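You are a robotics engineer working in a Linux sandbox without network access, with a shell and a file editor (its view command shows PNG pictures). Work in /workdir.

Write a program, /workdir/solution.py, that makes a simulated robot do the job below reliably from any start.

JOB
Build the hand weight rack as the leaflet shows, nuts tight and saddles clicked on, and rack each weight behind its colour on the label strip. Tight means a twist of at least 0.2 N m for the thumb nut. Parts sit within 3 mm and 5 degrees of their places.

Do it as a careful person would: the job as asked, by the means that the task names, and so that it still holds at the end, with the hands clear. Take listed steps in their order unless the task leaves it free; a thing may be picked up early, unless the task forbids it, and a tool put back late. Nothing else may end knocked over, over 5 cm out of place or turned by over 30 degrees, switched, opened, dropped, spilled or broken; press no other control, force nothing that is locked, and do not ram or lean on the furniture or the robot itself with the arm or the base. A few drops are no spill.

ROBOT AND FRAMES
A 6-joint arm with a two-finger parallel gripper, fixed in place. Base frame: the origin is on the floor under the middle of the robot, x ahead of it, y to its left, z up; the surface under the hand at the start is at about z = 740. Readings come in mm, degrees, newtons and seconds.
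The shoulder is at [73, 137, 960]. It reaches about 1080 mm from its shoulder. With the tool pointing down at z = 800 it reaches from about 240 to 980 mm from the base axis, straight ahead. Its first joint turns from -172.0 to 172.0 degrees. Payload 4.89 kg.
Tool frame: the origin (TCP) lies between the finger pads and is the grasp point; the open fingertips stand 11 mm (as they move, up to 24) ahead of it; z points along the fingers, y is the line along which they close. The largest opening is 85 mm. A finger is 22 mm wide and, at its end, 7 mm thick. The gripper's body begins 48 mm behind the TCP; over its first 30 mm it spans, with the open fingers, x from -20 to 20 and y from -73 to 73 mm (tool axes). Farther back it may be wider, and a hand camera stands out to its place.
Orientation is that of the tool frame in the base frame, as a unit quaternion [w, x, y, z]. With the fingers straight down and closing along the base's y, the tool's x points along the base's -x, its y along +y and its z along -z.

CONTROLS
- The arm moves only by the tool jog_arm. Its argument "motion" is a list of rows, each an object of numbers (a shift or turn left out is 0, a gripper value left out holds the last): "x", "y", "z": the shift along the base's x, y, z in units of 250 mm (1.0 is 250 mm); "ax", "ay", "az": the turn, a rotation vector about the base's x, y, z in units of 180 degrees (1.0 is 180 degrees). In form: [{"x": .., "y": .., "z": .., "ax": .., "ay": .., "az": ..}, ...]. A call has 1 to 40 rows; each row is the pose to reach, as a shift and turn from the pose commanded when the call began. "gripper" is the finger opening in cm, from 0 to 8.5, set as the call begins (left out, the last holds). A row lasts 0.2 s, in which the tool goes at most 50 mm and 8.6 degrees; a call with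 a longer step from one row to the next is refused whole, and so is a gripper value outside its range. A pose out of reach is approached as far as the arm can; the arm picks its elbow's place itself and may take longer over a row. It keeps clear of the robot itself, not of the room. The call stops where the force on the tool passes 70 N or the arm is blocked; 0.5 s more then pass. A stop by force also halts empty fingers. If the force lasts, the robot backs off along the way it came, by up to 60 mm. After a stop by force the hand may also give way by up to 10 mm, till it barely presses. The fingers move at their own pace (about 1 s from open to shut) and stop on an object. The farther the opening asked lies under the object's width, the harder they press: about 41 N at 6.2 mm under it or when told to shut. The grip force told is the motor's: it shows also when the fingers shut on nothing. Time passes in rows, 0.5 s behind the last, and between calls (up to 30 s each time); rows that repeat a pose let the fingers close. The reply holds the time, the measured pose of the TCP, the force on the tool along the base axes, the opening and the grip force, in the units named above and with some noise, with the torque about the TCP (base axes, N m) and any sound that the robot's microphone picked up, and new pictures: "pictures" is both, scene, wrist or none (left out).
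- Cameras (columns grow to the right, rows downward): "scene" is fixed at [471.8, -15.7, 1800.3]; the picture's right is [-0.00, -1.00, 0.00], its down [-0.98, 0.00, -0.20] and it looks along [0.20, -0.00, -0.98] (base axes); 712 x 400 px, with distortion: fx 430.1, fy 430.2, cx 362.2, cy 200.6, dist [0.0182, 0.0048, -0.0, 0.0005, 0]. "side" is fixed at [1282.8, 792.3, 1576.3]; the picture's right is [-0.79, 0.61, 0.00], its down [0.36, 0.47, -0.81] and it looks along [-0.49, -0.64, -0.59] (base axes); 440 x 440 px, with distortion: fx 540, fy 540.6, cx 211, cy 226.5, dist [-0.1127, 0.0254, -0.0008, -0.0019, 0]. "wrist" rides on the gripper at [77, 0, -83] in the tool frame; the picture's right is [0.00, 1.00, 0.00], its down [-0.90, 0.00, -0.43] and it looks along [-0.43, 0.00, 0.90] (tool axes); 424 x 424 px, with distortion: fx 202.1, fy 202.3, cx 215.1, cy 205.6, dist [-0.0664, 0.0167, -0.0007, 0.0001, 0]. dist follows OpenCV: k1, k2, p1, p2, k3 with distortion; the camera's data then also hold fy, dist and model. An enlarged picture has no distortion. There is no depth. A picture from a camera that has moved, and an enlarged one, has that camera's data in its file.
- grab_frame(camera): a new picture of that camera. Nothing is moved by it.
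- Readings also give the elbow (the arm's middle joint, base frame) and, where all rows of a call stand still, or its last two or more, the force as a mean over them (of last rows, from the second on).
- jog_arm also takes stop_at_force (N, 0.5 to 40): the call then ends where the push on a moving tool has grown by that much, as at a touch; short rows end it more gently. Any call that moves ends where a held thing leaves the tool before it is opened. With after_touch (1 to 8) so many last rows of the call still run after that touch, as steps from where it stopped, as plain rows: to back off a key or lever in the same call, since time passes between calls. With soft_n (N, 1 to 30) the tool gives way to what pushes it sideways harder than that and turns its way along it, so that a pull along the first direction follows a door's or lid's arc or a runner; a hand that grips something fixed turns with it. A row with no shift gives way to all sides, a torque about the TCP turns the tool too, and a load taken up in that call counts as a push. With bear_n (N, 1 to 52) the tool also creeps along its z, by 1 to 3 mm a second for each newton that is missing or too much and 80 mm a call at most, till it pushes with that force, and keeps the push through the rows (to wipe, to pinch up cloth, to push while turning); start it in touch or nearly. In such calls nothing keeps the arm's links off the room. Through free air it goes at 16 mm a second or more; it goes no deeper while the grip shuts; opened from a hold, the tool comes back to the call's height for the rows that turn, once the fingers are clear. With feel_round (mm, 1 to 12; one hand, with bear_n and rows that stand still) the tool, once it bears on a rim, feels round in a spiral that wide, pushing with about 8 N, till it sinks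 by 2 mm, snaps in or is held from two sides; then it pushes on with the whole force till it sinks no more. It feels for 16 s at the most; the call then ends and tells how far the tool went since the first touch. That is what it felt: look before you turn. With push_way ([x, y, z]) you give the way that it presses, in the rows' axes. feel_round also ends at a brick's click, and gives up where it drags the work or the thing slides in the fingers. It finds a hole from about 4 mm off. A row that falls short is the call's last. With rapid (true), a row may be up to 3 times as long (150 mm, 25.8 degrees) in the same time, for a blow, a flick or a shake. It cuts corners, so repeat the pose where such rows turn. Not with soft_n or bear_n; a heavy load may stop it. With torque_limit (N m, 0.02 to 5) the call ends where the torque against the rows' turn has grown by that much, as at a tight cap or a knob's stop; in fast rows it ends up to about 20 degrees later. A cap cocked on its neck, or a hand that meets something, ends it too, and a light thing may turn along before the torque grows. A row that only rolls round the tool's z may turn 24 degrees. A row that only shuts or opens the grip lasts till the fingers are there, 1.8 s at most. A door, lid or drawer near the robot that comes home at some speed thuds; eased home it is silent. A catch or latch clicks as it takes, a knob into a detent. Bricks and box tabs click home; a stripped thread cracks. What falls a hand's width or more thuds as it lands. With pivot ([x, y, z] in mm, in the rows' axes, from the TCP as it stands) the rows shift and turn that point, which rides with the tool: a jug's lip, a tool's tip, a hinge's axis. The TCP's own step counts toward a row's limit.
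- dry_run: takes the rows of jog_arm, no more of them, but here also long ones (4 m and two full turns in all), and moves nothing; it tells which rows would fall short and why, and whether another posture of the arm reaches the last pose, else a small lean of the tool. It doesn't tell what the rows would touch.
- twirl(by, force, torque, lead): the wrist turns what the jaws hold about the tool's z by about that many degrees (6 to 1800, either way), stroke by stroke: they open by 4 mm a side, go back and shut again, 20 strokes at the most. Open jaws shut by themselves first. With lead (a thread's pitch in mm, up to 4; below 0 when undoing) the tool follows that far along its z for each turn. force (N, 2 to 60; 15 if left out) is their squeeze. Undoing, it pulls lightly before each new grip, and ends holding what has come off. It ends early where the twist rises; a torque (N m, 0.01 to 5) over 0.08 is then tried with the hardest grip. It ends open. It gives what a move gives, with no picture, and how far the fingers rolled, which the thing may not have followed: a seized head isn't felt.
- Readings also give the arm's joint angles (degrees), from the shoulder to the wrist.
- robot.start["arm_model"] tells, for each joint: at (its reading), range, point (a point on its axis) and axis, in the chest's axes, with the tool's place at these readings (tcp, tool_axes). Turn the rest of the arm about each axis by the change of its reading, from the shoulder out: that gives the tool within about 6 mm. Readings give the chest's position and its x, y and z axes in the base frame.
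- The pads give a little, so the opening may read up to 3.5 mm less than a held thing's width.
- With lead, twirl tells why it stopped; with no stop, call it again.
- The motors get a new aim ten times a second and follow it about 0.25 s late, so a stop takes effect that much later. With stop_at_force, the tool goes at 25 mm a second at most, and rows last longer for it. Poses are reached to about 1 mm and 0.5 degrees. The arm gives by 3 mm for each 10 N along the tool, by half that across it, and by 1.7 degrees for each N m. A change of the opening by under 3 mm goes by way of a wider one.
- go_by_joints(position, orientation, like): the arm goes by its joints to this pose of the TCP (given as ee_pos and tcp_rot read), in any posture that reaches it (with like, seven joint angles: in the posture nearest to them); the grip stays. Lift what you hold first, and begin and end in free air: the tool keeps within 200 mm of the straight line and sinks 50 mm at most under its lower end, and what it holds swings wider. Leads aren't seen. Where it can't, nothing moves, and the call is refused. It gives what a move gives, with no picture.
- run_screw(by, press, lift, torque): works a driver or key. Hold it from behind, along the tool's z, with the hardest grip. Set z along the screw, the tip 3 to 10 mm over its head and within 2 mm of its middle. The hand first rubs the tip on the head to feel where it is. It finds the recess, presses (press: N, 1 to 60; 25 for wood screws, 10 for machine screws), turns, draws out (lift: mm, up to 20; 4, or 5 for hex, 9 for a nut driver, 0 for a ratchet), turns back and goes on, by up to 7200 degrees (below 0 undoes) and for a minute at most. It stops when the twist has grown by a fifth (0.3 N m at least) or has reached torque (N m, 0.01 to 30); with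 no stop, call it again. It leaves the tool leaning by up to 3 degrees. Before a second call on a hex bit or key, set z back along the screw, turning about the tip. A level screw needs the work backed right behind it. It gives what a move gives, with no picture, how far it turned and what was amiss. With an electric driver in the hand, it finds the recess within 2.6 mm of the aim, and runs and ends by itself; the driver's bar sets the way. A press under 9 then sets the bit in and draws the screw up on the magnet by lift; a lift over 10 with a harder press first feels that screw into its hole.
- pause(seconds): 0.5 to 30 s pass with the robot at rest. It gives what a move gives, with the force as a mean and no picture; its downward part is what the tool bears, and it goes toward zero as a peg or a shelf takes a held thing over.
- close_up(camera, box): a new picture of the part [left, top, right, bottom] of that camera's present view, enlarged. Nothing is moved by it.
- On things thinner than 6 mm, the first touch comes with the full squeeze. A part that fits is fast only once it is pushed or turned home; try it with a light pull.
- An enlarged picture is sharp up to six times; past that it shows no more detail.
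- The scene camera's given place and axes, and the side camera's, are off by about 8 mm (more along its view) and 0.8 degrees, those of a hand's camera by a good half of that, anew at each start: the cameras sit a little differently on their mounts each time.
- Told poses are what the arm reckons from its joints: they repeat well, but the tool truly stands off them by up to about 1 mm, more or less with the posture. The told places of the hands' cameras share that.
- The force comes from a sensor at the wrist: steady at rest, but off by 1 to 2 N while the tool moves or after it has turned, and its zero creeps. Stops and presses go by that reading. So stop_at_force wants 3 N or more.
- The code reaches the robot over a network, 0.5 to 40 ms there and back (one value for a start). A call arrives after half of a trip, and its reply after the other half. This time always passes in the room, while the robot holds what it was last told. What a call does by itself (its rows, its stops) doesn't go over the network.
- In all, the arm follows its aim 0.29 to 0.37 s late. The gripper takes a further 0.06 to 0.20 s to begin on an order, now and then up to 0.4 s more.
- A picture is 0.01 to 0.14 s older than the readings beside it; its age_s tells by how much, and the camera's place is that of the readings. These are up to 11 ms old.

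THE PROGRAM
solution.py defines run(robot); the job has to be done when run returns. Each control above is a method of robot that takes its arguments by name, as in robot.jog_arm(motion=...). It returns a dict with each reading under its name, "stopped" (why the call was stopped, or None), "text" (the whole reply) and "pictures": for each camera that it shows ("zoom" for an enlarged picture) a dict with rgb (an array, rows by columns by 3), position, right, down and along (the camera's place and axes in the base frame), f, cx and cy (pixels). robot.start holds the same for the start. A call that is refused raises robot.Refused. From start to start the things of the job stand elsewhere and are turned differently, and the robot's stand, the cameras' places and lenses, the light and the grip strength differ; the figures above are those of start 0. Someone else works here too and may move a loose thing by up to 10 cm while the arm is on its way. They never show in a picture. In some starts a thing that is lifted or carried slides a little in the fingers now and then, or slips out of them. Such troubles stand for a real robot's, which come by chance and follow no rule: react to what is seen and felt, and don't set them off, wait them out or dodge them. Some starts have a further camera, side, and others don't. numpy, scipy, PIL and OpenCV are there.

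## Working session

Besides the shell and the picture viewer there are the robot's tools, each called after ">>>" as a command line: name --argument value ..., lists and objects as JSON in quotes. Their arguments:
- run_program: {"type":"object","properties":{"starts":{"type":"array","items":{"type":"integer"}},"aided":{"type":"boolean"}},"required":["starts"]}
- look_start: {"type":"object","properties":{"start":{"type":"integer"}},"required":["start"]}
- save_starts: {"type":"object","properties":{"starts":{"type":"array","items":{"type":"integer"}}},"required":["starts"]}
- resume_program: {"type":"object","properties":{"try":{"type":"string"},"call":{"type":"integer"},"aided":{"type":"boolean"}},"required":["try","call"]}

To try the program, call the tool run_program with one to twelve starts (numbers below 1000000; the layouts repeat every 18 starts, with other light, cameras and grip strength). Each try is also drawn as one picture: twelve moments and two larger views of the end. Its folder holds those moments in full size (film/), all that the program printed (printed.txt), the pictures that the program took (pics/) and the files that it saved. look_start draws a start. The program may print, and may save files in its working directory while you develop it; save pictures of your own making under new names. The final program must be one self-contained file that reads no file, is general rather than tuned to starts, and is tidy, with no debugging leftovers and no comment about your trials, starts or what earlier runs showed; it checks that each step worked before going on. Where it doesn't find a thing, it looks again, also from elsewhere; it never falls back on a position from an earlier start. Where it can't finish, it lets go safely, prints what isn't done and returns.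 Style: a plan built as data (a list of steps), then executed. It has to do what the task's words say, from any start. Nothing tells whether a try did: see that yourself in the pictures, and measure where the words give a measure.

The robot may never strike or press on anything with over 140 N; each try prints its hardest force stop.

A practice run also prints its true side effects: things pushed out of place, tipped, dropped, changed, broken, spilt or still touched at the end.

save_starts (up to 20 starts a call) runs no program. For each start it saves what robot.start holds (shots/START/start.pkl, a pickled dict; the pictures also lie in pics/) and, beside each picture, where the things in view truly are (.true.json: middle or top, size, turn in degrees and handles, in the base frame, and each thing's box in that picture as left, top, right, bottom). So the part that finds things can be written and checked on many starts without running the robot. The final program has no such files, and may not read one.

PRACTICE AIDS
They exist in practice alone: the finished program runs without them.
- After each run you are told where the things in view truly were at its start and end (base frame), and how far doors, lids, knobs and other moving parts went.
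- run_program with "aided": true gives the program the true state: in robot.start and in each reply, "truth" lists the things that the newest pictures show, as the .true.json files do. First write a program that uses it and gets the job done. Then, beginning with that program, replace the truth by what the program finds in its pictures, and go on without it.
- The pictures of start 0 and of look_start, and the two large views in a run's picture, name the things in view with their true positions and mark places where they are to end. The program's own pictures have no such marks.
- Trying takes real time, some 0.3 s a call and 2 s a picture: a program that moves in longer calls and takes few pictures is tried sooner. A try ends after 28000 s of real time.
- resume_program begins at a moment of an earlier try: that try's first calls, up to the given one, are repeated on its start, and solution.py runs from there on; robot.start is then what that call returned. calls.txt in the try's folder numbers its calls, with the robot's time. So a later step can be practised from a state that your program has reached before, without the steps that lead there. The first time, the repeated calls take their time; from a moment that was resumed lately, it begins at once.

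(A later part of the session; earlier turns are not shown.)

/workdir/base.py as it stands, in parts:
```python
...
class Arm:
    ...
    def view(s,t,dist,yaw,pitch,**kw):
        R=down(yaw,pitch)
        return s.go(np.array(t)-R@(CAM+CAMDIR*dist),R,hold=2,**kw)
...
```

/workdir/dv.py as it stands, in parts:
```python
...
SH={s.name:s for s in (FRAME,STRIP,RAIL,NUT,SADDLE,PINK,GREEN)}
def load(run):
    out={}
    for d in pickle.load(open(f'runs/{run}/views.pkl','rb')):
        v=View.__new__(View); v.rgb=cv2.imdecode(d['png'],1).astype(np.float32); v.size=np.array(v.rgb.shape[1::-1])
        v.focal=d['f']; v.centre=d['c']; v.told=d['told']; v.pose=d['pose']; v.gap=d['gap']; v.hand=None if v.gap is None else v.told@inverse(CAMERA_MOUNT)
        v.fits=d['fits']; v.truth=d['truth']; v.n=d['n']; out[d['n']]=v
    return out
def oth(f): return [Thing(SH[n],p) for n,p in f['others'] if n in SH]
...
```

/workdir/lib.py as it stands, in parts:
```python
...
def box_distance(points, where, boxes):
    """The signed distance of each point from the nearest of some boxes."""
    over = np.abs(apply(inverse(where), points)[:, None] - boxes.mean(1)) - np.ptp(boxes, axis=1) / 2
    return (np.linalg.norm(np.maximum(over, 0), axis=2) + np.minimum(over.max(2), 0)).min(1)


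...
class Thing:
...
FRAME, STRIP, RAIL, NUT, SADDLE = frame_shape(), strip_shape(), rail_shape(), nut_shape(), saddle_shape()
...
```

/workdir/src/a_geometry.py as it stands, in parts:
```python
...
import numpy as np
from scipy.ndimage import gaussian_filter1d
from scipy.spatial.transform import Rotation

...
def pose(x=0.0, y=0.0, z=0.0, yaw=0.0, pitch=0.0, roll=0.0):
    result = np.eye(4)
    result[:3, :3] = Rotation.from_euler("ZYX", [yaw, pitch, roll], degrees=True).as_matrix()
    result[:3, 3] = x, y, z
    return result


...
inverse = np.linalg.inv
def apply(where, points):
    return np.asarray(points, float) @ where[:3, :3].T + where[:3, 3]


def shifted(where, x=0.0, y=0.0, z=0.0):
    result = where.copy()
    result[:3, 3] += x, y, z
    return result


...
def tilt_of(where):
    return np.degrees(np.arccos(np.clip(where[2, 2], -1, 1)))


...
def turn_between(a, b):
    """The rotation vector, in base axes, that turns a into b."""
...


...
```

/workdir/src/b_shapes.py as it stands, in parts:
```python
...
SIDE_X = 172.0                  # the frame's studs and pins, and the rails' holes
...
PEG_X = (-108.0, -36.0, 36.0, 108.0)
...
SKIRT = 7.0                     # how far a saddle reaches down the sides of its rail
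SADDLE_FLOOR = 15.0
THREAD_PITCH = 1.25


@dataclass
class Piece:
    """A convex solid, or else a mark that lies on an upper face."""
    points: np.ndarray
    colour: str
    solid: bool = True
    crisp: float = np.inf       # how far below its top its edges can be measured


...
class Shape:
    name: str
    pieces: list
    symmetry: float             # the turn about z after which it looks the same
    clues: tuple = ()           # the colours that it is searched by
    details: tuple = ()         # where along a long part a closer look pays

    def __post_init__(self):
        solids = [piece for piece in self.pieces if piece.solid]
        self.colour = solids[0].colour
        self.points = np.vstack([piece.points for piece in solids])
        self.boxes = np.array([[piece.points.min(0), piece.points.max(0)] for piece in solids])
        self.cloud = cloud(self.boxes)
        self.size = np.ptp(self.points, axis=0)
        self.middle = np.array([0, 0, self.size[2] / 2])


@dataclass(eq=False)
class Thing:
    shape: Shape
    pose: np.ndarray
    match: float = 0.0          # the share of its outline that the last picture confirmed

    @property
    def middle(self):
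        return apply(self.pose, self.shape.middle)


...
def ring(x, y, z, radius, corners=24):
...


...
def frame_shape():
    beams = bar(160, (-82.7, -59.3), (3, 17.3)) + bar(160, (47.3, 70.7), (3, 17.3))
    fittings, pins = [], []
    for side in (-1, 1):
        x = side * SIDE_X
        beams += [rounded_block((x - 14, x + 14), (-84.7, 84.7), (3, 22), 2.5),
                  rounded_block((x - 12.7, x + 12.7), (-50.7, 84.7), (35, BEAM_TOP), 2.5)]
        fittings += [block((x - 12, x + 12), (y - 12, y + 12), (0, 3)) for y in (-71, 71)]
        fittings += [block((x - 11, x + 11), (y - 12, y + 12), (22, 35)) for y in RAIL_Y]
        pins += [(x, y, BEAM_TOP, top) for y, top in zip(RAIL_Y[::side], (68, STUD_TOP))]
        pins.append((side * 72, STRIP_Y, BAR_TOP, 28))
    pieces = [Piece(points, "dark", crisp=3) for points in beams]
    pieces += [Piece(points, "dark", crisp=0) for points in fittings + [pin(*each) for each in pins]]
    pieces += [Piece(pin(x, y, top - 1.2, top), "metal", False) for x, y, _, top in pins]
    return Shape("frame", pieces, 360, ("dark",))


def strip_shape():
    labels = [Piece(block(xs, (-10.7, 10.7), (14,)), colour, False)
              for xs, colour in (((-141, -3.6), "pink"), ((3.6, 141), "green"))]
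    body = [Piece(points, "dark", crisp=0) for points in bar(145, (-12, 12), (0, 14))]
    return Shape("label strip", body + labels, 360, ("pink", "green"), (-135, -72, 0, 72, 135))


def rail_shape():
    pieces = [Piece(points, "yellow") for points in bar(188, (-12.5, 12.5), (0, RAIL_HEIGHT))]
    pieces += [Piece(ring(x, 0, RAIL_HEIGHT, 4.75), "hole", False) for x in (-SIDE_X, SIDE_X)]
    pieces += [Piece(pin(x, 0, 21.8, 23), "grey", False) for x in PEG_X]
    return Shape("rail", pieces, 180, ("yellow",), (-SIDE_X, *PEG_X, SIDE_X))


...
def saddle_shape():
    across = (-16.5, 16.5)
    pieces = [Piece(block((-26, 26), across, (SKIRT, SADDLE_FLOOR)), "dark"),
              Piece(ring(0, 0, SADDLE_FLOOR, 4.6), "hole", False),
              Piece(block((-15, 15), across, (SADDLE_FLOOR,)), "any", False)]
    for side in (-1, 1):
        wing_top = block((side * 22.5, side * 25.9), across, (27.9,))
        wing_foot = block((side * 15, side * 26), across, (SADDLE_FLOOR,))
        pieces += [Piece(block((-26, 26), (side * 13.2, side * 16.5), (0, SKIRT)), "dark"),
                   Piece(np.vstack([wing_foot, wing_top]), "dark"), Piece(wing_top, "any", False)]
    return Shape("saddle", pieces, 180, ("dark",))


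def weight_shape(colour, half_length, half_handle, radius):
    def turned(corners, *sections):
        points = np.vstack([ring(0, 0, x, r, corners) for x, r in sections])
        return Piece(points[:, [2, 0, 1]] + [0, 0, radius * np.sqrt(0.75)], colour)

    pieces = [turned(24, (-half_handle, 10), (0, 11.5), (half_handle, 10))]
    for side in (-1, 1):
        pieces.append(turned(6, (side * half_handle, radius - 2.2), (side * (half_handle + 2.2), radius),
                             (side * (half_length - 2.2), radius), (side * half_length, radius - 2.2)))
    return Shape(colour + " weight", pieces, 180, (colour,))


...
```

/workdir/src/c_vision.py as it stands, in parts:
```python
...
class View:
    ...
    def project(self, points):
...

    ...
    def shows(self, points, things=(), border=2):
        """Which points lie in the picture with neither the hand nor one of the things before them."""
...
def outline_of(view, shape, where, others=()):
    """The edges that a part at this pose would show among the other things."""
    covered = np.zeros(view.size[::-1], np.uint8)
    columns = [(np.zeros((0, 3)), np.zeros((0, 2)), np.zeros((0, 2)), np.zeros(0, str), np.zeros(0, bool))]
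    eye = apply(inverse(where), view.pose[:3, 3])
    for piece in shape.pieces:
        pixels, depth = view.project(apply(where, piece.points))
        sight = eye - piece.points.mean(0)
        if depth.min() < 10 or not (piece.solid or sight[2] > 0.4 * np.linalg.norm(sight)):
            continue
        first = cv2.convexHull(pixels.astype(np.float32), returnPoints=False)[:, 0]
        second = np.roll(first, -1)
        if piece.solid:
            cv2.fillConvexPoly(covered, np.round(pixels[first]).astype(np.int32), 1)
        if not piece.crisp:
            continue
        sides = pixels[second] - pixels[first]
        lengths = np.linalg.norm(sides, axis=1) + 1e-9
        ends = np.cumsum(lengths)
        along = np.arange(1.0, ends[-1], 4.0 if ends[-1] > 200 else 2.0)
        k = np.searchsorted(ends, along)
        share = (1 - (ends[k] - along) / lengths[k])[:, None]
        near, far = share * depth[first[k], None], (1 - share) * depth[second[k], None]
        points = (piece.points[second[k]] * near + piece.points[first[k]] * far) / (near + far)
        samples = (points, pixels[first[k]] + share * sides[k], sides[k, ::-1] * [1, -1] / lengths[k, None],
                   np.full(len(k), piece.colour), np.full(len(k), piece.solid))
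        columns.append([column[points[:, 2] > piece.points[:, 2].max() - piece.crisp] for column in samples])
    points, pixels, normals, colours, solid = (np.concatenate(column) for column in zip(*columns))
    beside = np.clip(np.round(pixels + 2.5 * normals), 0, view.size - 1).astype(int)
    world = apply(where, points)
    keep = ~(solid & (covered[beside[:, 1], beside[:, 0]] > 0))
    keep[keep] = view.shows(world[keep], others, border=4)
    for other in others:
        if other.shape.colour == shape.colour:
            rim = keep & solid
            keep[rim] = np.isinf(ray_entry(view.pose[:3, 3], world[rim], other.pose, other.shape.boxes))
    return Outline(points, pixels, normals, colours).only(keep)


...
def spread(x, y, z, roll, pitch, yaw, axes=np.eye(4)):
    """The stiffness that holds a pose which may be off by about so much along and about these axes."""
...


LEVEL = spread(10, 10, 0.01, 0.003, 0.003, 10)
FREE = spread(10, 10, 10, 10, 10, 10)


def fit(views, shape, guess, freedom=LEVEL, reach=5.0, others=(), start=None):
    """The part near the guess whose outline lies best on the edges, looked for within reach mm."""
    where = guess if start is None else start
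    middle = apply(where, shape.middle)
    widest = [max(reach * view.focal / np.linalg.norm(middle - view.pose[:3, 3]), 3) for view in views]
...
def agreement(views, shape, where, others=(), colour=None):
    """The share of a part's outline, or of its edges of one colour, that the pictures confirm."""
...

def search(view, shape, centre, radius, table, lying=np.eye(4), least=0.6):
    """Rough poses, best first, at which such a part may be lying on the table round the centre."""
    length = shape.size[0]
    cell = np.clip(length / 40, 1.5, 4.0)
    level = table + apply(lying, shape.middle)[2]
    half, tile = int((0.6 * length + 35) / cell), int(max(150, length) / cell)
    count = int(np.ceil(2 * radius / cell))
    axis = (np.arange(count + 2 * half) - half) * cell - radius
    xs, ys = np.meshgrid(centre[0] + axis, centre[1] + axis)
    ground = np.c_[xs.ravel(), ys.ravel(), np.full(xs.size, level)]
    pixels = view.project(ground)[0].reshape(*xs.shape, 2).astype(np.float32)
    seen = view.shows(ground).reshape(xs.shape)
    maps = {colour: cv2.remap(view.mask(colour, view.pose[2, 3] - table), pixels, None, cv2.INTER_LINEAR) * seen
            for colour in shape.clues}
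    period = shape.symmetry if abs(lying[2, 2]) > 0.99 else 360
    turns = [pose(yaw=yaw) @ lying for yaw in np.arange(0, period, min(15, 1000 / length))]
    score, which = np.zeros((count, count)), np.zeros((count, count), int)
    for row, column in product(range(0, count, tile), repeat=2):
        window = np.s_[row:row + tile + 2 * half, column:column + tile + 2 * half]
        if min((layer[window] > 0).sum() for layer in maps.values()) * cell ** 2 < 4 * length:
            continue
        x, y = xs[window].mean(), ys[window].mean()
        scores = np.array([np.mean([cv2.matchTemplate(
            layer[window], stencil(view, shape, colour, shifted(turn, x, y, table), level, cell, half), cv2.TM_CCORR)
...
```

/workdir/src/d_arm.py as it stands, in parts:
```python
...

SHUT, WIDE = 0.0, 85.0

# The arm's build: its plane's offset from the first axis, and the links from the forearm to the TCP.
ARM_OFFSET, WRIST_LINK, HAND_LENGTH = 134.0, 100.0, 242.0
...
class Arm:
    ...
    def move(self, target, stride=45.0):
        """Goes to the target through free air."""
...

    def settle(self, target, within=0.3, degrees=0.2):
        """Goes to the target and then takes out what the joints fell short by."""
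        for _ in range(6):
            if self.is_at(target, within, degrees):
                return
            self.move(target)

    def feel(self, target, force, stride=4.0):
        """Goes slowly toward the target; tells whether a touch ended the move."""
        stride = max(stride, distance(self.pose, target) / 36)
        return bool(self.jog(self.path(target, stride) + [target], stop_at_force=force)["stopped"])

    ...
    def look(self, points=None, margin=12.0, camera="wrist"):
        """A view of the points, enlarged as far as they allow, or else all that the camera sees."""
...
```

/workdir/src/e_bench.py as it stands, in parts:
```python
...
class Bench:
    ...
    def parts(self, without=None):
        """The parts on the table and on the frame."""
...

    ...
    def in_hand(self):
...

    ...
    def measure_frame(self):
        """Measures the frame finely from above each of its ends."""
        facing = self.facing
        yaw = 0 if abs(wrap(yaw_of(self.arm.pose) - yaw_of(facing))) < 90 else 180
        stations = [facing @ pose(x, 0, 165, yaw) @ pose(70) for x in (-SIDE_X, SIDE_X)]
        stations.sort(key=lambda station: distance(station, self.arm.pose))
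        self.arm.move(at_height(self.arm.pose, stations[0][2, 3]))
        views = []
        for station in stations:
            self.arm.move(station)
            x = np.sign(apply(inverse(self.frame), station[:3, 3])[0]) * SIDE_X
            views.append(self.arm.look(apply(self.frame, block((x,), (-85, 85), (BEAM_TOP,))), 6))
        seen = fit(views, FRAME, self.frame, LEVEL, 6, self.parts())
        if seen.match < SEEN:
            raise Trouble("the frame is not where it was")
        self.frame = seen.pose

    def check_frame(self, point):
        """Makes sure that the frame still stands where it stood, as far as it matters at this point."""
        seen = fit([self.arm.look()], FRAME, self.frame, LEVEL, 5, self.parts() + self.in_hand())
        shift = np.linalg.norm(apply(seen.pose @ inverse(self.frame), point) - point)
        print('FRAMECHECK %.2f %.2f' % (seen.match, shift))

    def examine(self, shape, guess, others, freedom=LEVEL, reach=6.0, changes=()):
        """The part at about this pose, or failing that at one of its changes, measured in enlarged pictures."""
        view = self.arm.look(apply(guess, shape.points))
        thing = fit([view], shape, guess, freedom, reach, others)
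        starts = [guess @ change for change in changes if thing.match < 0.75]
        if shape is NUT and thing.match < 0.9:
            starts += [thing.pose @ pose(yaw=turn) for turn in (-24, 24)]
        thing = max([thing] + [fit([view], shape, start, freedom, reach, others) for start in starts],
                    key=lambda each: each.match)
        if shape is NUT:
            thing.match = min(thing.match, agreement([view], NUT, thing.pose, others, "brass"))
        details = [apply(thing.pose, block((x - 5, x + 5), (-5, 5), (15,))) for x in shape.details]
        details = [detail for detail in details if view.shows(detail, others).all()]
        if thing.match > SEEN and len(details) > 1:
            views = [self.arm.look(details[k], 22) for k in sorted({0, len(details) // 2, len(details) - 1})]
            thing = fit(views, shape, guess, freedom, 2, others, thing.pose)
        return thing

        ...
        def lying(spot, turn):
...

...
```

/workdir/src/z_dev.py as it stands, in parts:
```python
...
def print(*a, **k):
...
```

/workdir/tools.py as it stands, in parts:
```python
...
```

View /workdir/start0/pics/000_side.png

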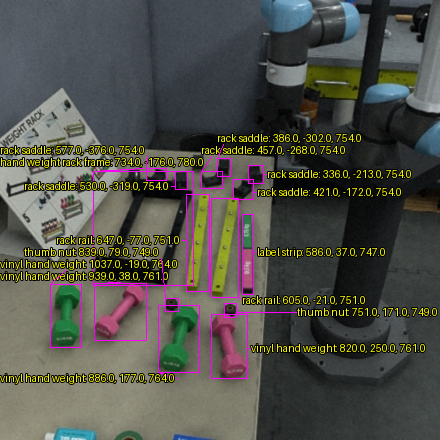

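```bash
cd /workdir && grep -E '^FIT (25[0-9]|26[0-9])' runs/007_start0/log.txt | grep rail | cut -c1-150 | head; python3 - <<'E'
import dv
V=dv.load('007_start0'); print([n for n in V if 160<n<270])
E
```

```text
FIT 259 survey collect rail 1.00 [0.35 2.22 0.  ] [-0.    0.   -0.85]
FIT 260 collect examine rail 1.00 [ 0.46 -0.27 -0.  ] [ 0.   -0.    0.01]
FIT 259 survey collect rail 0.52 [-7.72 -2.21 -0.  ] [ 0.    0.   -0.95]
FIT 268 take examine rail 0.00 [-0.  0.  0.] [ 0.  0. -0.]
[161, 162, 163, 168, 169, 170, 172, 174, 176, 178, 180, 182, 184, 186, 188, 190, 192, 195, 197, 201, 202, 203, 204, 222, 223, 224, 228, 229, 230, 231, 241, 242, 243, 244, 247, 249, 253, 255, 257, 259, 260, 263, 265, 268]
```

```bash
cd /workdir && python3 dv.py 007_start0 168,169,259,260,268 1 3; grep -E '^FIT (16[0-9]|17[0-9])' runs/007_start0/log.txt | grep rail | cut -c1-150 | head
```

```text
FIT 161 take examine rail 0.95 [ 0.74 -0.13 -0.01] [ 0.   -0.   -0.06]
FIT 162,163 take examine rail 0.95 [ 0.8   0.01 -0.03] [ 0.    0.   -0.02]
FIT 168 do survey rail 0.85 [-0.62  0.36 -0.  ] [-0.   -0.    0.07]
FIT 168 survey collect rail 0.42 [2.69 4.64 0.  ] [-0.   -0.   -1.07]
FIT 169 collect examine rail 0.35 [0.61 0.   0.  ] [-0.   -0.    0.03]
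FIT 172 do survey rail 0.67 [-0.77  0.1  -0.  ] [-0.    0.   -0.07]
FIT 172 survey collect rail 0.27 [-0.02  0.89  0.  ] [-0.   -0.    1.02]
FIT 174 survey collect rail 0.30 [ 3.13 -1.01 -0.  ] [-0.    0.    0.32]
FIT 176 do survey rail 0.52 [-0.48 -0.04 -0.  ] [0.   0.   0.05]
FIT 176 survey collect rail 0.26 [-0.65 -0.35  0.  ] [ 0.   -0.    0.55]
```

View /workdir/v/a.png

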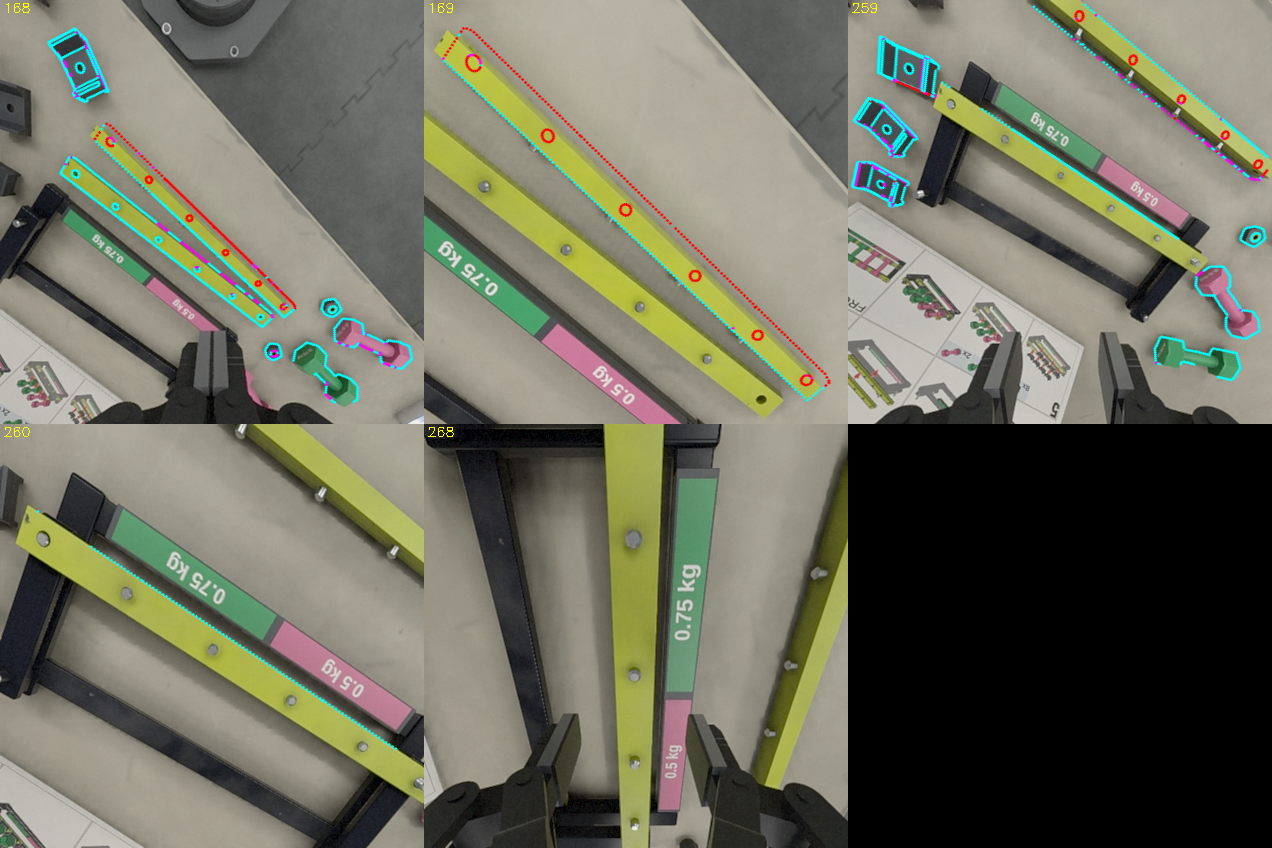

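```bash
cd /workdir && cp -r src src_v2 && python3 - <<'E'
import re
p='src/b_shapes.py'; s=open(p).read()
s=s.replace('''    """A convex solid, or else a mark that lies on an upper face."""
    points: np.ndarray
    colour: str
    solid: bool = True
    crisp: float = np.inf       # how far below its top its edges can be measured
''','''    """A convex solid, or else a mark that lies on an upper or a lower face."""
    points: np.ndarray
    colour: str
    kind: int = SOLID
    crisp: float = np.inf       # how far below its top its edges can be measured while it is upright
''')
s=s.replace('''THREAD_PITCH = 1.25
''','''THREAD_PITCH = 1.25

SOLID, ON_TOP, BENEATH = 0, 1, -1
''')
s=s.replace('''    details: tuple = ()         # where along a long part a closer look pays
''','''    details: tuple = ()         # where along a long part a closer look pays
    rests: tuple = ()           # pitch and roll at which it can be set down on the way to being upright
''')
s=s.replace("if piece.solid]","if piece.kind == SOLID]")
s=s.replace('''        self.middle = np.array([0, 0, self.size[2] / 2])
''','''        self.middle = np.array([0, 0, self.size[2] / 2])
        self.faces = [np.unique(ConvexHull(piece.points).equations.round(6), axis=0) for piece in solids]
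        self.turns = [pose(yaw=yaw) for yaw in np.arange(0, 360, self.symmetry)]

    def depth(self, points):
        """How deep points lie inside the part."""
        return -np.min([(points @ faces[:, :3].T + faces[:, 3]).max(1) for faces in self.faces], axis=0)

    def resting(self, pitch, roll):
        """Its pose when it is tipped like this, touching the plane z = 0 with its middle over the origin."""
        tipped = pose(pitch=pitch, roll=roll)
        return shifted(tipped, *-apply(tipped, self.middle)[:2], -apply(tipped, self.points)[:, 2].min())
''')
s=s.replace(', False)',', ON_TOP)')
s=s.replace('''360, ("pink", "green"), (-135, -72, 0, 72, 135))''','''360, ("pink", "green"), (-135, -72, 0, 72, 135), BAR_RESTS)''')
s=s.replace('''(-SIDE_X, *PEG_X, SIDE_X))''','''(-SIDE_X, *PEG_X, SIDE_X), BAR_RESTS)''')
s=s.replace('''SOLID, ON_TOP, BENEATH = 0, 1, -1
''','''# A bar that is set down on a lower edge settles on its underside; one that is upside down goes by way of its end.
BAR_RESTS = ((0, 45), (0, -45), (90, 0), (-90, 0))

SOLID, ON_TOP, BENEATH = 0, 1, -1
''')
s=s.replace('''              Piece(ring(0, 0, 18, 6.45), "brass", ON_TOP)]
    return Shape("thumb nut", pieces, 72, ("dark",))''','''              Piece(ring(0, 0, 18, 6.45), "brass", ON_TOP), Piece(ring(0, 0, 0, 8), "any", BENEATH)]
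    return Shape("thumb nut", pieces, 72, ("dark",), rests=((-90, 0),))''')
s=s.replace('''              Piece(ring(0, 0, SADDLE_FLOOR, 4.6), "hole", ON_TOP),
''','''              Piece(ring(0, 0, SADDLE_FLOOR, 4.6), "hole", ON_TOP), Piece(ring(0, 0, SKIRT, 4.6), "any", BENEATH),
''')
s=s.replace('''return Shape("saddle", pieces, 180, ("dark",))''','''return Shape("saddle", pieces, 180, ("dark",), rests=((90, 0), (0, 90)))''')
s=s.replace('''pieces, 180, (colour,))''','''pieces, 180, (colour,), rests=tuple((0, roll) for roll in (60, -60, 120, -120, 180)))''')
open(p,'w').write(s)
p='src/a_geometry.py'; s=open(p).read()
s=s.replace('''from scipy.ndimage import gaussian_filter1d
''','''from scipy.ndimage import gaussian_filter1d, map_coordinates
from scipy.spatial import ConvexHull
''')
open(p,'w').write(s)
p='src/c_vision.py'; s=open(p).read()
s=s.replace('''        sight = eye - piece.points.mean(0)
        if depth.min() < 10 or not (piece.solid or sight[2] > 0.4 * np.linalg.norm(sight)):''','''        sight = eye - piece.points.mean(0)
        crisp = piece.crisp if tilt_of(where) < 30 else np.inf
        if depth.min() < 10 or not (piece.kind == SOLID or piece.kind * sight[2] > 0.4 * np.linalg.norm(sight)):''')
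s=s.replace("        if piece.solid:\n","        if piece.kind == SOLID:\n").replace("if not piece.crisp:","if not crisp:").replace("np.full(len(k), piece.solid))","np.full(len(k), piece.kind == SOLID))").replace("max() - piece.crisp]","max() - crisp]")
s=s.replace('''    keep[keep] = view.shows(world[keep], others, border=4)
''','''    marks = points[~solid]
    sights = (eye - marks) / np.linalg.norm(eye - marks, axis=1, keepdims=True)
    keep[~solid] = np.all([shape.depth(marks + way * sights) < 0.1 for way in (4, 8, 12, 16)], axis=0)
    keep[keep] = view.shows(world[keep], others, border=4)
''')
open(p,'w').write(s)
E
./build.sh && cat > t4.py <<'E'
import dv; from dv import *
V=load('007_start12')
last=None
for n,v in V.items():
    for f in v.fits:
        if f['shape'] in('saddle','thumb nut') and f['who'][-2]=='take' and v.gap<36 and f is v.fits[0]:
            sh=SH[f['shape']]
            lv=fit([v],sh,f['pose'],LEVEL,4,oth(f)); held=inverse(v.hand)@lv.pose
            fr=fit([v],sh,lv.pose,spread(2,.3,1,.1,2,.1,inverse(held)),4); d=inverse(lv.pose)@fr.pose
            print(n,sh.name,'take %.2f %.2f'%(lv.match,fr.match),d[:3,3],turn_between(np.eye(4),d)); last=held
        if f['shape'] in('saddle','thumb nut') and f['who'][-2]=='measure_held' and f is v.fits[0]:
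            sh=SH[f['shape']]; g=v.hand@last
            fr=fit([v],sh,g,spread(2,.3,1,.1,2,.1,inverse(last)),4); d=inverse(g)@fr.pose
            print(n,sh.name,'held %.2f %.2f'%(agreement([v],sh,g),fr.match),d[:3,3],turn_between(np.eye(4),d))
E
python3 t4.py
```

```text
252 thumb nut take 0.97 0.98 [ 0.03  0.01 -0.2 ] [-0.31  0.37  0.01]
256 thumb nut held 0.97 0.97 [-0.01  0.   -0.17] [-0.33  0.42  0.03]
285 thumb nut take 0.93 0.95 [-0.05  0.18 -0.04] [0.78 0.22 0.04]
289 thumb nut held 0.98 1.00 [ 0.    0.05 -0.21] [0.71 0.21 0.03]
312 saddle take 0.81 0.87 [-0.86 -0.04 -0.81] [ 0.11  0.44 -0.01]
364 saddle take 0.84 0.84 [-0.62  0.04 -0.53] [ 0.2   0.34 -0.1 ]
369 saddle held 0.85 0.89 [-0.72  0.02 -0.55] [ 0.19  0.29 -0.11]
396 saddle take 0.87 0.96 [-0.96 -0.07 -0.9 ] [0.04 0.42 0.02]
401 saddle held 0.74 0.82 [-0.89 -0.05 -0.87] [0.07 0.36 0.03]
419 saddle held 0.10 0.23 [-2.01  0.21 -0.72] [ 0.09  3.3  -0.09]
437 saddle held 0.23 0.25 [-1.52  0.02 -1.13] [0.   0.61 0.19]
455 saddle held 0.13 0.29 [ 2.92 -1.07  4.37] [ 0.09 -0.13 -0.02]
522 saddle take 0.83 0.89 [-0.78 -0.05 -0.75] [ 0.05  0.33 -0.02]
527 saddle held 0.78 0.82 [-0.72  0.03 -0.7 ] [ 0.15  0.34 -0.03]
550 saddle take 0.85 0.88 [-0.76 -0.01 -0.68] [ 0.12  0.37 -0.06]
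555 saddle held 0.71 0.75 [-0.7   0.01 -0.64] [ 0.18  0.35 -0.04]
567 saddle held 0.71 0.77 [-0.74  0.   -0.66] [ 0.09  0.41 -0.1 ]
594 saddle take 0.97 0.97 [-0.78 -0.02 -0.72] [0.02 0.25 0.02]
599 saddle held 0.83 0.83 [-0.7   0.01 -0.73] [0.11 0.31 0.01]
611 saddle held 0.84 0.84 [-0.73  0.02 -0.75] [ 0.12  0.35 -0.02]
630 saddle held 0.11 0.22 [-0.96  0.14  0.68] [ 0.09  3.12 -0.08]
648 saddle held 0.06 0.32 [-0.88  0.05 -1.46] [-0.04  0.69  0.15]
712 saddle take 0.90 0.96 [-0.86 -0.05 -0.79] [0.06 0.38 0.  ]
717 saddle held 0.14 0.84 [-0.97  0.01 -4.4 ] [-0.7   0.46 -0.12]
725 saddle held 0.15 0.83 [-0.94  0.   -4.33] [-0.71  0.45 -0.09]
743 saddle held 0.40 0.84 [-1.07 -0.03 -1.9 ] [-0.49  0.42 -0.43]
762 saddle held 0.54 0.81 [-1.06 -0.01 -1.73] [-0.06  0.22 -0.27]
829 saddle take 0.88 0.88 [-0.74 -0.03 -0.69] [ 0.02  0.32 -0.01]
834 saddle held 0.79 0.82 [-0.7   0.01 -0.67] [0.12 0.31 0.02]
845 saddle held 0.78 0.83 [-0.68  0.02 -0.66] [0.16 0.29 0.01]
864 saddle held 0.11 0.22 [-0.54  0.2   0.71] [ 0.12  2.78 -0.04]
882 saddle held 0.10 0.29 [ 0.42 -0.1  -1.13] [ 0.02 -0.65  0.16]
950 saddle take 0.85 0.91 [-0.8  -0.02 -0.7 ] [ 0.14  0.39 -0.09]
955 saddle held 0.16 0.84 [-0.58 -0.04 -4.78] [-0.23  0.38 -0.18]
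967 saddle held 0.14 0.83 [-0.58 -0.02 -4.75] [-0.22  0.38 -0.18]
986 saddle held 0.29 0.83 [-0.5  -0.01 -1.94] [-0.02  0.27 -0.17]
1005 saddle held 0.31 0.82 [-0.53 -0.03 -1.97] [-0.02  0.32 -0.21]
1068 saddle take 0.85 0.88 [-0.68 -0.01 -0.65] [0.06 0.27 0.  ]
1073 saddle held 0.79 0.82 [-0.73  0.02 -1.02] [0.16 0.22 0.04]
1085 saddle held 0.81 0.83 [-0.71  0.03 -0.98] [0.18 0.17 0.04]
1104 saddle held 0.20 0.20 [-0.61 -0.02  1.44] [0.06 1.82 0.07]
1122 saddle held 0.06 0.24 [ 0.66  0.38 -0.99] [0.11 0.25 0.19]
1173 saddle take 0.83 0.91 [-0.73 -0.06 -0.69] [-0.04 -0.    0.03]
1179 saddle held 0.77 0.81 [-0.8   0.02 -0.76] [0.07 0.32 0.05]
1191 saddle held 0.80 0.81 [-0.78  0.02 -0.76] [0.1  0.31 0.04]
1206 saddle held 0.79 0.82 [-0.78  0.01 -0.75] [0.1  0.33 0.02]
1224 saddle held 0.11 0.22 [-0.84 -0.17  0.22] [0.03 2.95 0.1 ]
```

```bash
cd /workdir && cat > t4.py <<'E'
import dv; from dv import *
V=load('007_start12')
prev=None
for n,v in V.items():
    for f in v.fits[:1]:
        if f['shape']=='saddle' and f['who'][-2]=='take':
            if v.gap>36: prev=v; continue
            a=fit([prev],SADDLE,f['guess'],LEVEL,4,oth(f)); b=fit([v],SADDLE,f['pose'],LEVEL,4,oth(f))
            af=fit([prev],SADDLE,a.pose,spread(10,10,5,.003,.003,10),4,oth(f))
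            print(n,'level hover->grasp',(inverse(v.hand)@b.pose)[:3,3]-(inverse(v.hand)@a.pose)[:3,3],'free z at hover',(inverse(a.pose)@af.pose)[:3,3],'gap',v.gap)
E
python3 t4.py; python3 dv.py 007_start12 594,599 1.5
```

```text
312 level hover->grasp [-0.08  0.03 -0.01] free z at hover [-0.27 -0.   -0.61] gap 32.9
364 level hover->grasp [ 0.45  0.46 -0.02] free z at hover [-0.24 -0.   -0.57] gap 32.9
396 level hover->grasp [-0.23 -0.21 -0.03] free z at hover [-0.28  0.03 -0.67] gap 32.9
522 level hover->grasp [-0.25  0.08 -0.03] free z at hover [-0.23  0.   -0.54] gap 32.9
550 level hover->grasp [ 0.23  0.51 -0.04] free z at hover [-0.22 -0.01 -0.53] gap 32.9
594 level hover->grasp [-0.23  0.36 -0.06] free z at hover [-0.13  0.01 -0.3 ] gap 32.9
712 level hover->grasp [-0.13  0.3  -0.04] free z at hover [-0.28  0.01 -0.7 ] gap 32.9
829 level hover->grasp [ 0.19 -0.51 -0.02] free z at hover [-0.28 -0.   -0.68] gap 32.9
950 level hover->grasp [ 0.34  0.38 -0.03] free z at hover [-0.22  0.05 -0.53] gap 32.9
1068 level hover->grasp [-0.25  0.17 -0.02] free z at hover [-0.23 -0.01 -0.53] gap 32.9
1173 level hover->grasp [-0.43  0.09 -0.02] free z at hover [-0.26 -0.   -0.61] gap 32.9
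```

View /workdir/v/a.png

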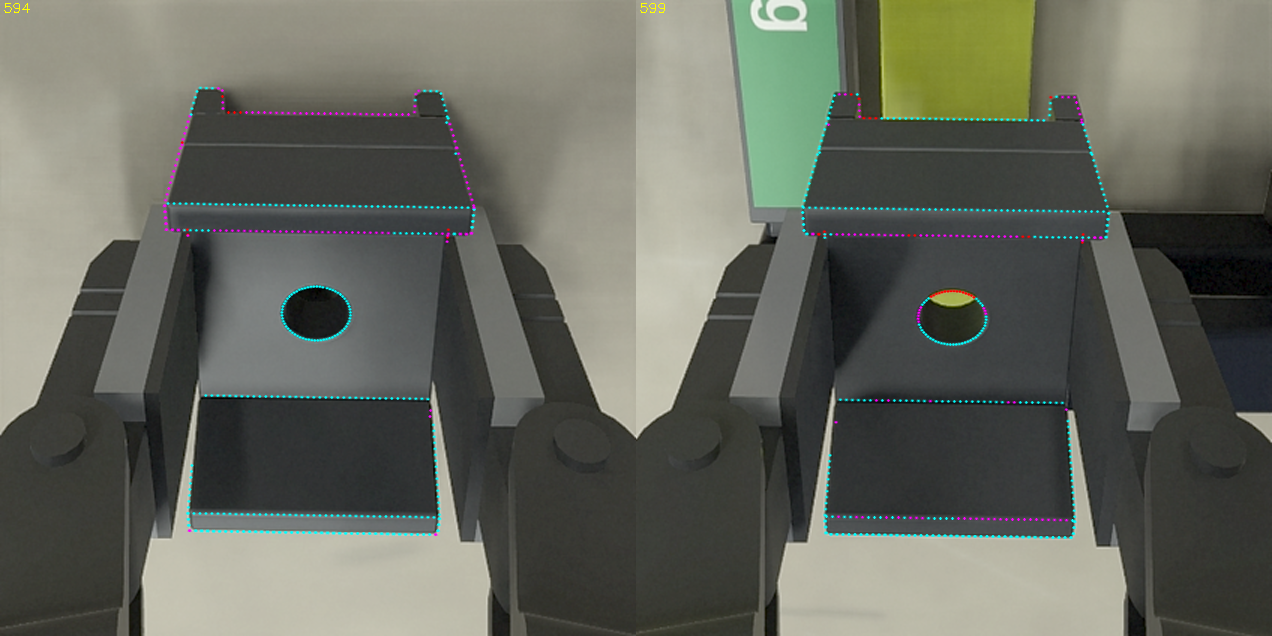

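```bash
cd /workdir && python3 - <<'E'
p='src/c_vision.py'; s=open(p).read()
s=s.replace('''LEVEL = spread(10, 10, 0.01, 0.003, 0.003, 10)
FREE = spread(10, 10, 10, 10, 10, 10)


def fit(views, shape, guess, freedom=LEVEL, reach=5.0, others=(), start=None):
    """The part near the guess whose outline lies best on the edges, looked for within reach mm."""
    where = guess if start is None else start
''','''def fit(views, shape, guess, others=(), reach=5.0, freedom=None, start=None):
    """The part near the guess whose outline lies best on the edges, looked for within reach mm.

    With no freedom given, the part may only slide and turn as on a level surface.
    """
    if freedom is None:
        freedom = spread(10, 10, 0.01, 0.003, 0.003, 10, inverse(guess))
    where = guess if start is None else start
''')
s=s.replace('''def search(view, shape, centre, radius, table, lying=np.eye(4), least=0.6):
    """Rough poses, best first, at which such a part may be lying on the table round the centre."""''','''def search(view, shape, centre, radius, table, least=0.6):
    """Rough poses, best first, at which such a part may be standing on the table round the centre."""''')
s=s.replace("level = table + apply(lying, shape.middle)[2]","level = table + shape.middle[2]")
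s=s.replace('''    period = shape.symmetry if abs(lying[2, 2]) > 0.99 else 360
    turns = [pose(yaw=yaw) @ lying for yaw in np.arange(0, period, min(15, 1000 / length))]''','''    turns = [pose(yaw=yaw) for yaw in np.arange(0, shape.symmetry, min(15, 1000 / length))]''')
s+='''
class Traces:
    """For a box of space: where several views show a part's colour that none of the known things accounts for."""

    def __init__(self, views, shape, things, low, high, cell):
        self.shape, self.low, self.cell = shape, low, cell
        counts = np.ceil((high - low) / cell).astype(int) + 1
        self.points = low + cell * np.indices(counts).reshape(3, -1).T
        votes = np.array([self.votes(view, things) for view in views])
        open_ = (votes > 0).any(0)
        for view, vote in zip(views, votes):
            vote[open_] *= view.shows(self.points[open_], things)
        for thing in things:
            open_[open_] = box_distance(self.points[open_], thing.pose, thing.shape.boxes) > -2
        self.field = np.where(open_, np.minimum(votes, 2 * votes).mean(0), -1).clip(-1).reshape(counts)

    def votes(self, view, things):
        colours = {self.shape.colour, *self.shape.clues}
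        depth = np.linalg.norm(self.points.mean(0) - view.pose[:3, 3])
        mask = np.max([view.mask(colour, depth) for colour in colours], axis=0)
        known = np.zeros(mask.shape, np.uint8)
        for thing in things:
            for piece in thing.shape.pieces:
                if piece.colour in colours:
                    pixels = view.project(apply(thing.pose, piece.points))[0]
                    cv2.fillConvexPoly(known, cv2.convexHull(pixels.round().astype(np.int32)), 1)
        known = cv2.dilate(known, np.ones((3, 3), np.uint8), iterations=int(1 + view.focal / depth))
        mask = np.where(known, np.minimum(mask, 0), mask)
        return map_coordinates(mask, view.project(self.points)[0].T[::-1], order=1)

    def best_pose(self, random, count=1200):
        """The pose, turned any way, at which the part covers the most traces; those are then used up."""
        shape = self.shape
        seeds = self.points[self.field.ravel() > 0.3]
        if not len(seeds):
            return None
        probes = (random.random((4000, 3)) - 0.5) * (shape.size + 14)
        depth = shape.depth(probes + shape.middle)
        probes = np.vstack([probes[depth > 0.5][:150], probes[np.abs(depth + 5) < 2][:150]])
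        weights = np.where(shape.depth(probes + shape.middle) > 0, 1, -0.5)
        starts, ends = random.choice(seeds, count), random.choice(seeds, (count, 30))
        spans = np.linalg.norm(ends - starts[:, None], axis=2)
        ends = ends[np.arange(count), (spans * (spans < shape.size[0])).argmax(1)]
        x, y, z = (ends - starts + random.normal(size=(count, 3))).T
        middles = (starts + ends) / 2
        turns = Rotation.from_euler("ZYX", np.c_[np.arctan2(y, x), -np.arctan2(z, np.hypot(x, y)),
                                                 random.uniform(0, 2 * np.pi, count)]).as_matrix()
        scores = np.full(count, -np.inf)
        for step in np.geomspace(5, 0.4, 80):
            jolts = random.normal(size=(2, len(scores), 3)) * step * (random.random((2, len(scores), 3)) < 0.5)
            new_middles = middles + np.einsum("nij,nj->ni", turns, jolts[0] * np.sqrt(shape.size / 30))
            new_turns = turns @ Rotation.from_rotvec(jolts[1] * 3 / shape.size[[1, 0, 0]]).as_matrix()
            cells = (probes @ new_turns.transpose(0, 2, 1) + new_middles[:, None] - self.low) / self.cell
            new_scores = weights @ map_coordinates(self.field, cells.T, order=1, cval=-1)
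            better = new_scores > scores
            middles[better], turns[better], scores[better] = new_middles[better], new_turns[better], new_scores[better]
            keep = np.argsort(-scores)[:max(40, int(0.94 * len(scores)))]
            middles, turns, scores = middles[keep], turns[keep], scores[keep]
        where = pose(*(middles[0] - turns[0] @ shape.middle))
        where[:3, :3] = turns[0]
        local = apply(inverse(where), self.points) - shape.middle
        self.field.ravel()[(np.abs(local) < shape.size / 2 + 8).all(1)] = -1
        return where


def fit_tumbled(views, shape, rough, others):
    """The part at a rough pose of which it is not known what side is up, and whether it is the right way round."""
    middle = pose(*shape.middle)
    turns = product({NUT: (0, 36), STRIP: (0, 180)}.get(shape, (0,)), range(0, 360, 30))
    fits = [fit(views, shape, rough @ middle @ pose(roll=roll) @ pose(yaw=yaw) @ inverse(middle), others, 6,
                spread(5, 5, 5, 15, 15, 15)) for yaw, roll in turns]
    return max(fits, key=lambda each: each.match)

'''
open(p,'w').write(s)

p='src/d_arm.py'; s=open(p).read()
a=s.index("    def settle("); b=s.index("    def feel(")
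s=s[:a]+'''    def settle(self, target):
        """Goes to the target and then takes out what it fell short by, where that is more than its least step."""
        self.move(target)
        for _ in range(2):
            shift, turn = target[:3, 3] - self.pose[:3, 3], turn_between(self.pose, target)
            shift, turn = np.round(shift / LEAST_SHIFT) * LEAST_SHIFT, np.round(turn / LEAST_TURN) * LEAST_TURN
            if not (shift[:2].any() or turn.any()):
                return
            aim = shifted(self.pose, *shift)
            aim[:3, :3] = Rotation.from_rotvec(turn, degrees=True).as_matrix() @ aim[:3, :3]
            self.move(aim)

'''+s[b:]
s=s.replace('''SHUT, WIDE = 0.0, 85.0
''','''SHUT, WIDE = 0.0, 85.0
LEAST_SHIFT, LEAST_TURN = 1.1, 0.55     # what poses are reached to
''')
open(p,'w').write(s)

p='src/e_bench.py'; s=open(p).read()
s=s.replace("fit(views, FRAME, self.frame, LEVEL, 6, self.parts())","fit(views, FRAME, self.frame, self.parts(), 6)")
s=s.replace("fit([self.arm.look()], FRAME, self.frame, LEVEL, 5, self.parts() + self.in_hand())","fit([self.arm.look()], FRAME, self.frame, self.parts() + self.in_hand())")
s=s.replace("def examine(self, shape, guess, others, freedom=LEVEL, reach=6.0, changes=()):","def examine(self, shape, guess, others, reach=6.0, freedom=None, changes=()):")
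s=s.replace("fit([view], shape, guess, freedom, reach, others)","fit([view], shape, guess, others, reach, freedom)").replace("fit([view], shape, start, freedom, reach, others)","fit([view], shape, start, others, reach, freedom)").replace("fit(views, shape, guess, freedom, 2, others, thing.pose)","fit(views, shape, guess, others, 2, freedom, thing.pose)")
open(p,'w').write(s)
E
./build.sh; cat > t5.py <<'E'
import dv,time; from dv import *
V=load('007_start12')
ns=[n for n in V if n<70]; print([(n,round(V[n].focal)) for n in ns])
for n,v in V.items():
    for f in v.fits:
        if f['who'][-2]=='take': print(n,f['shape'],len(f['others']),inverse(v.told)@v.pose); raise SystemExit
E
python3 t5.py
```

```text
[(1, 450), (3, 287), (5, 190), (6, 938), (7, 1105), (9, 190), (10, 603), (11, 1139), (13, 190), (14, 1016), (15, 600), (17, 190), (18, 770), (19, 1058), (21, 190), (22, 533), (23, 530), (25, 190), (26, 1114), (27, 1114), (30, 190), (31, 529), (32, 530), (34, 190), (35, 1115), (36, 1114), (38, 264), (39, 562), (40, 1099), (41, 1142), (42, 1169), (43, 443), (44, 1145), (45, 1184), (46, 1156), (47, 460), (48, 1170), (49, 1198), (50, 1167), (51, 1159), (52, 1141), (53, 1104), (54, 1094), (55, 1102), (57, 264), (58, 1200), (59, 1213), (60, 1196), (61, 1172), (62, 1184), (64, 264), (65, 1189), (67, 264), (68, 1050), (69, 1195)]
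78 label strip 17 [[ 1.    0.01 -0.   -1.07]
 [-0.01  1.    0.   -2.18]
 [ 0.   -0.    1.    5.89]
 [ 0.    0.    0.    1.  ]]
```

```bash
cd /workdir && cat > t5.py <<'E'
import dv,time; from dv import *
V=load('007_start12')
corr=inverse(V[78].told)@V[78].pose
f=V[78].fits[0]; things=oth(f)+[Thing(STRIP,f['pose'])]
ns=[3,5,9,13,17,21,25,30,34,38,57,64,67]
for n in ns: V[n].pose=V[n].told@corr
for k,t in enumerate(things):
    if t.shape is FRAME: continue
    others=[o for o in things if o is not t]
    vs=[V[n] for n in ns if V[n].shows(apply(t.pose,t.shape.points)).mean()>0.9][:5]
    if len(vs)<2: print(t.shape.name,'few'); continue
    t0=time.time()
    c=t.middle+[40,-50,0]; c[2]=740.3
    tr=Traces(vs,t.shape,others,c-[280,280,0],c+[280,280,130],5); t1=time.time()
    r=np.random.default_rng(0)
    for j in range(3):
        w=tr.best_pose(r)
        if w is None: break
        d=np.linalg.norm(apply(w,t.shape.middle)-t.middle)
        if d<30: break
    t2=time.time()
    if w is None: print(t.shape.name,len(vs),'none'); continue
    g=fit_tumbled(vs,t.shape,w,others)
    print(t.shape.name,len(vs),'cand',j,'d %.1f axis %.0f tilt %.0f'%(d,np.degrees(np.arccos(abs(w[:3,0]@t.pose[:3,0]))),tilt_of(w)),'-> %.2f d %.1f tilt %.0f'%(g.match,np.linalg.norm(g.middle-t.middle),tilt_of(g.pose)),'t %.1f %.1f %.1f'%(t1-t0,t2-t1,time.time()-t2))
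E
python3 t5.py
```

```text
rail 2 cand 0 d 2.4 axis 0 tilt 175 -> 0.80 d 0.6 tilt 171 t 1.0 0.8 1.6
rail 5 cand 0 d 2.5 axis 0 tilt 4 -> 0.82 d 1.3 tilt 10 t 2.6 0.8 3.8
thumb nut 5 cand 2 d 12.0 axis 48 tilt 53 -> 0.52 d 6.3 tilt 81 t 8.0 2.3 4.4
thumb nut 5 cand 0 d 7.6 axis 62 tilt 57 -> 0.56 d 8.6 tilt 65 t 4.9 0.7 3.9
saddle 3 cand 0 d 3.2 axis 4 tilt 3 -> 0.84 d 0.8 tilt 1 t 3.6 0.6 1.8
saddle 5 cand 0 d 3.0 axis 3 tilt 6 -> 0.79 d 1.1 tilt 2 t 3.9 0.8 3.4
green weight 3 cand 0 d 2.0 axis 1 tilt 60 -> 0.97 d 1.2 tilt 61 t 0.8 0.8 1.3
saddle 4 cand 0 d 3.4 axis 4 tilt 5 -> 0.81 d 1.0 tilt 2 t 6.0 0.6 2.2
saddle 3 cand 0 d 2.4 axis 5 tilt 90 -> 0.81 d 0.9 tilt 2 t 1.7 0.6 1.7
saddle 5 cand 0 d 3.9 axis 6 tilt 6 -> 0.76 d 0.7 tilt 2 t 7.1 0.7 3.3
saddle 2 cand 0 d 19.2 axis 81 tilt 87 -> 0.58 d 16.2 tilt 83 t 3.3 0.6 1.2
saddle few
saddle 5 cand 0 d 3.3 axis 14 tilt 8 -> 0.75 d 1.0 tilt 3 t 7.3 0.6 2.5
pink weight few
pink weight 3 cand 0 d 1.8 axis 2 tilt 73 -> 0.88 d 1.8 tilt 62 t 0.5 0.6 1.4
green weight 5 cand 0 d 2.0 axis 4 tilt 61 -> 0.95 d 0.7 tilt 60 t 1.1 0.5 1.9
label strip 2 cand 0 d 7.3 axis 1 tilt 153 -> 0.99 d 1.7 tilt 3 t 1.7 0.5 2.9
```

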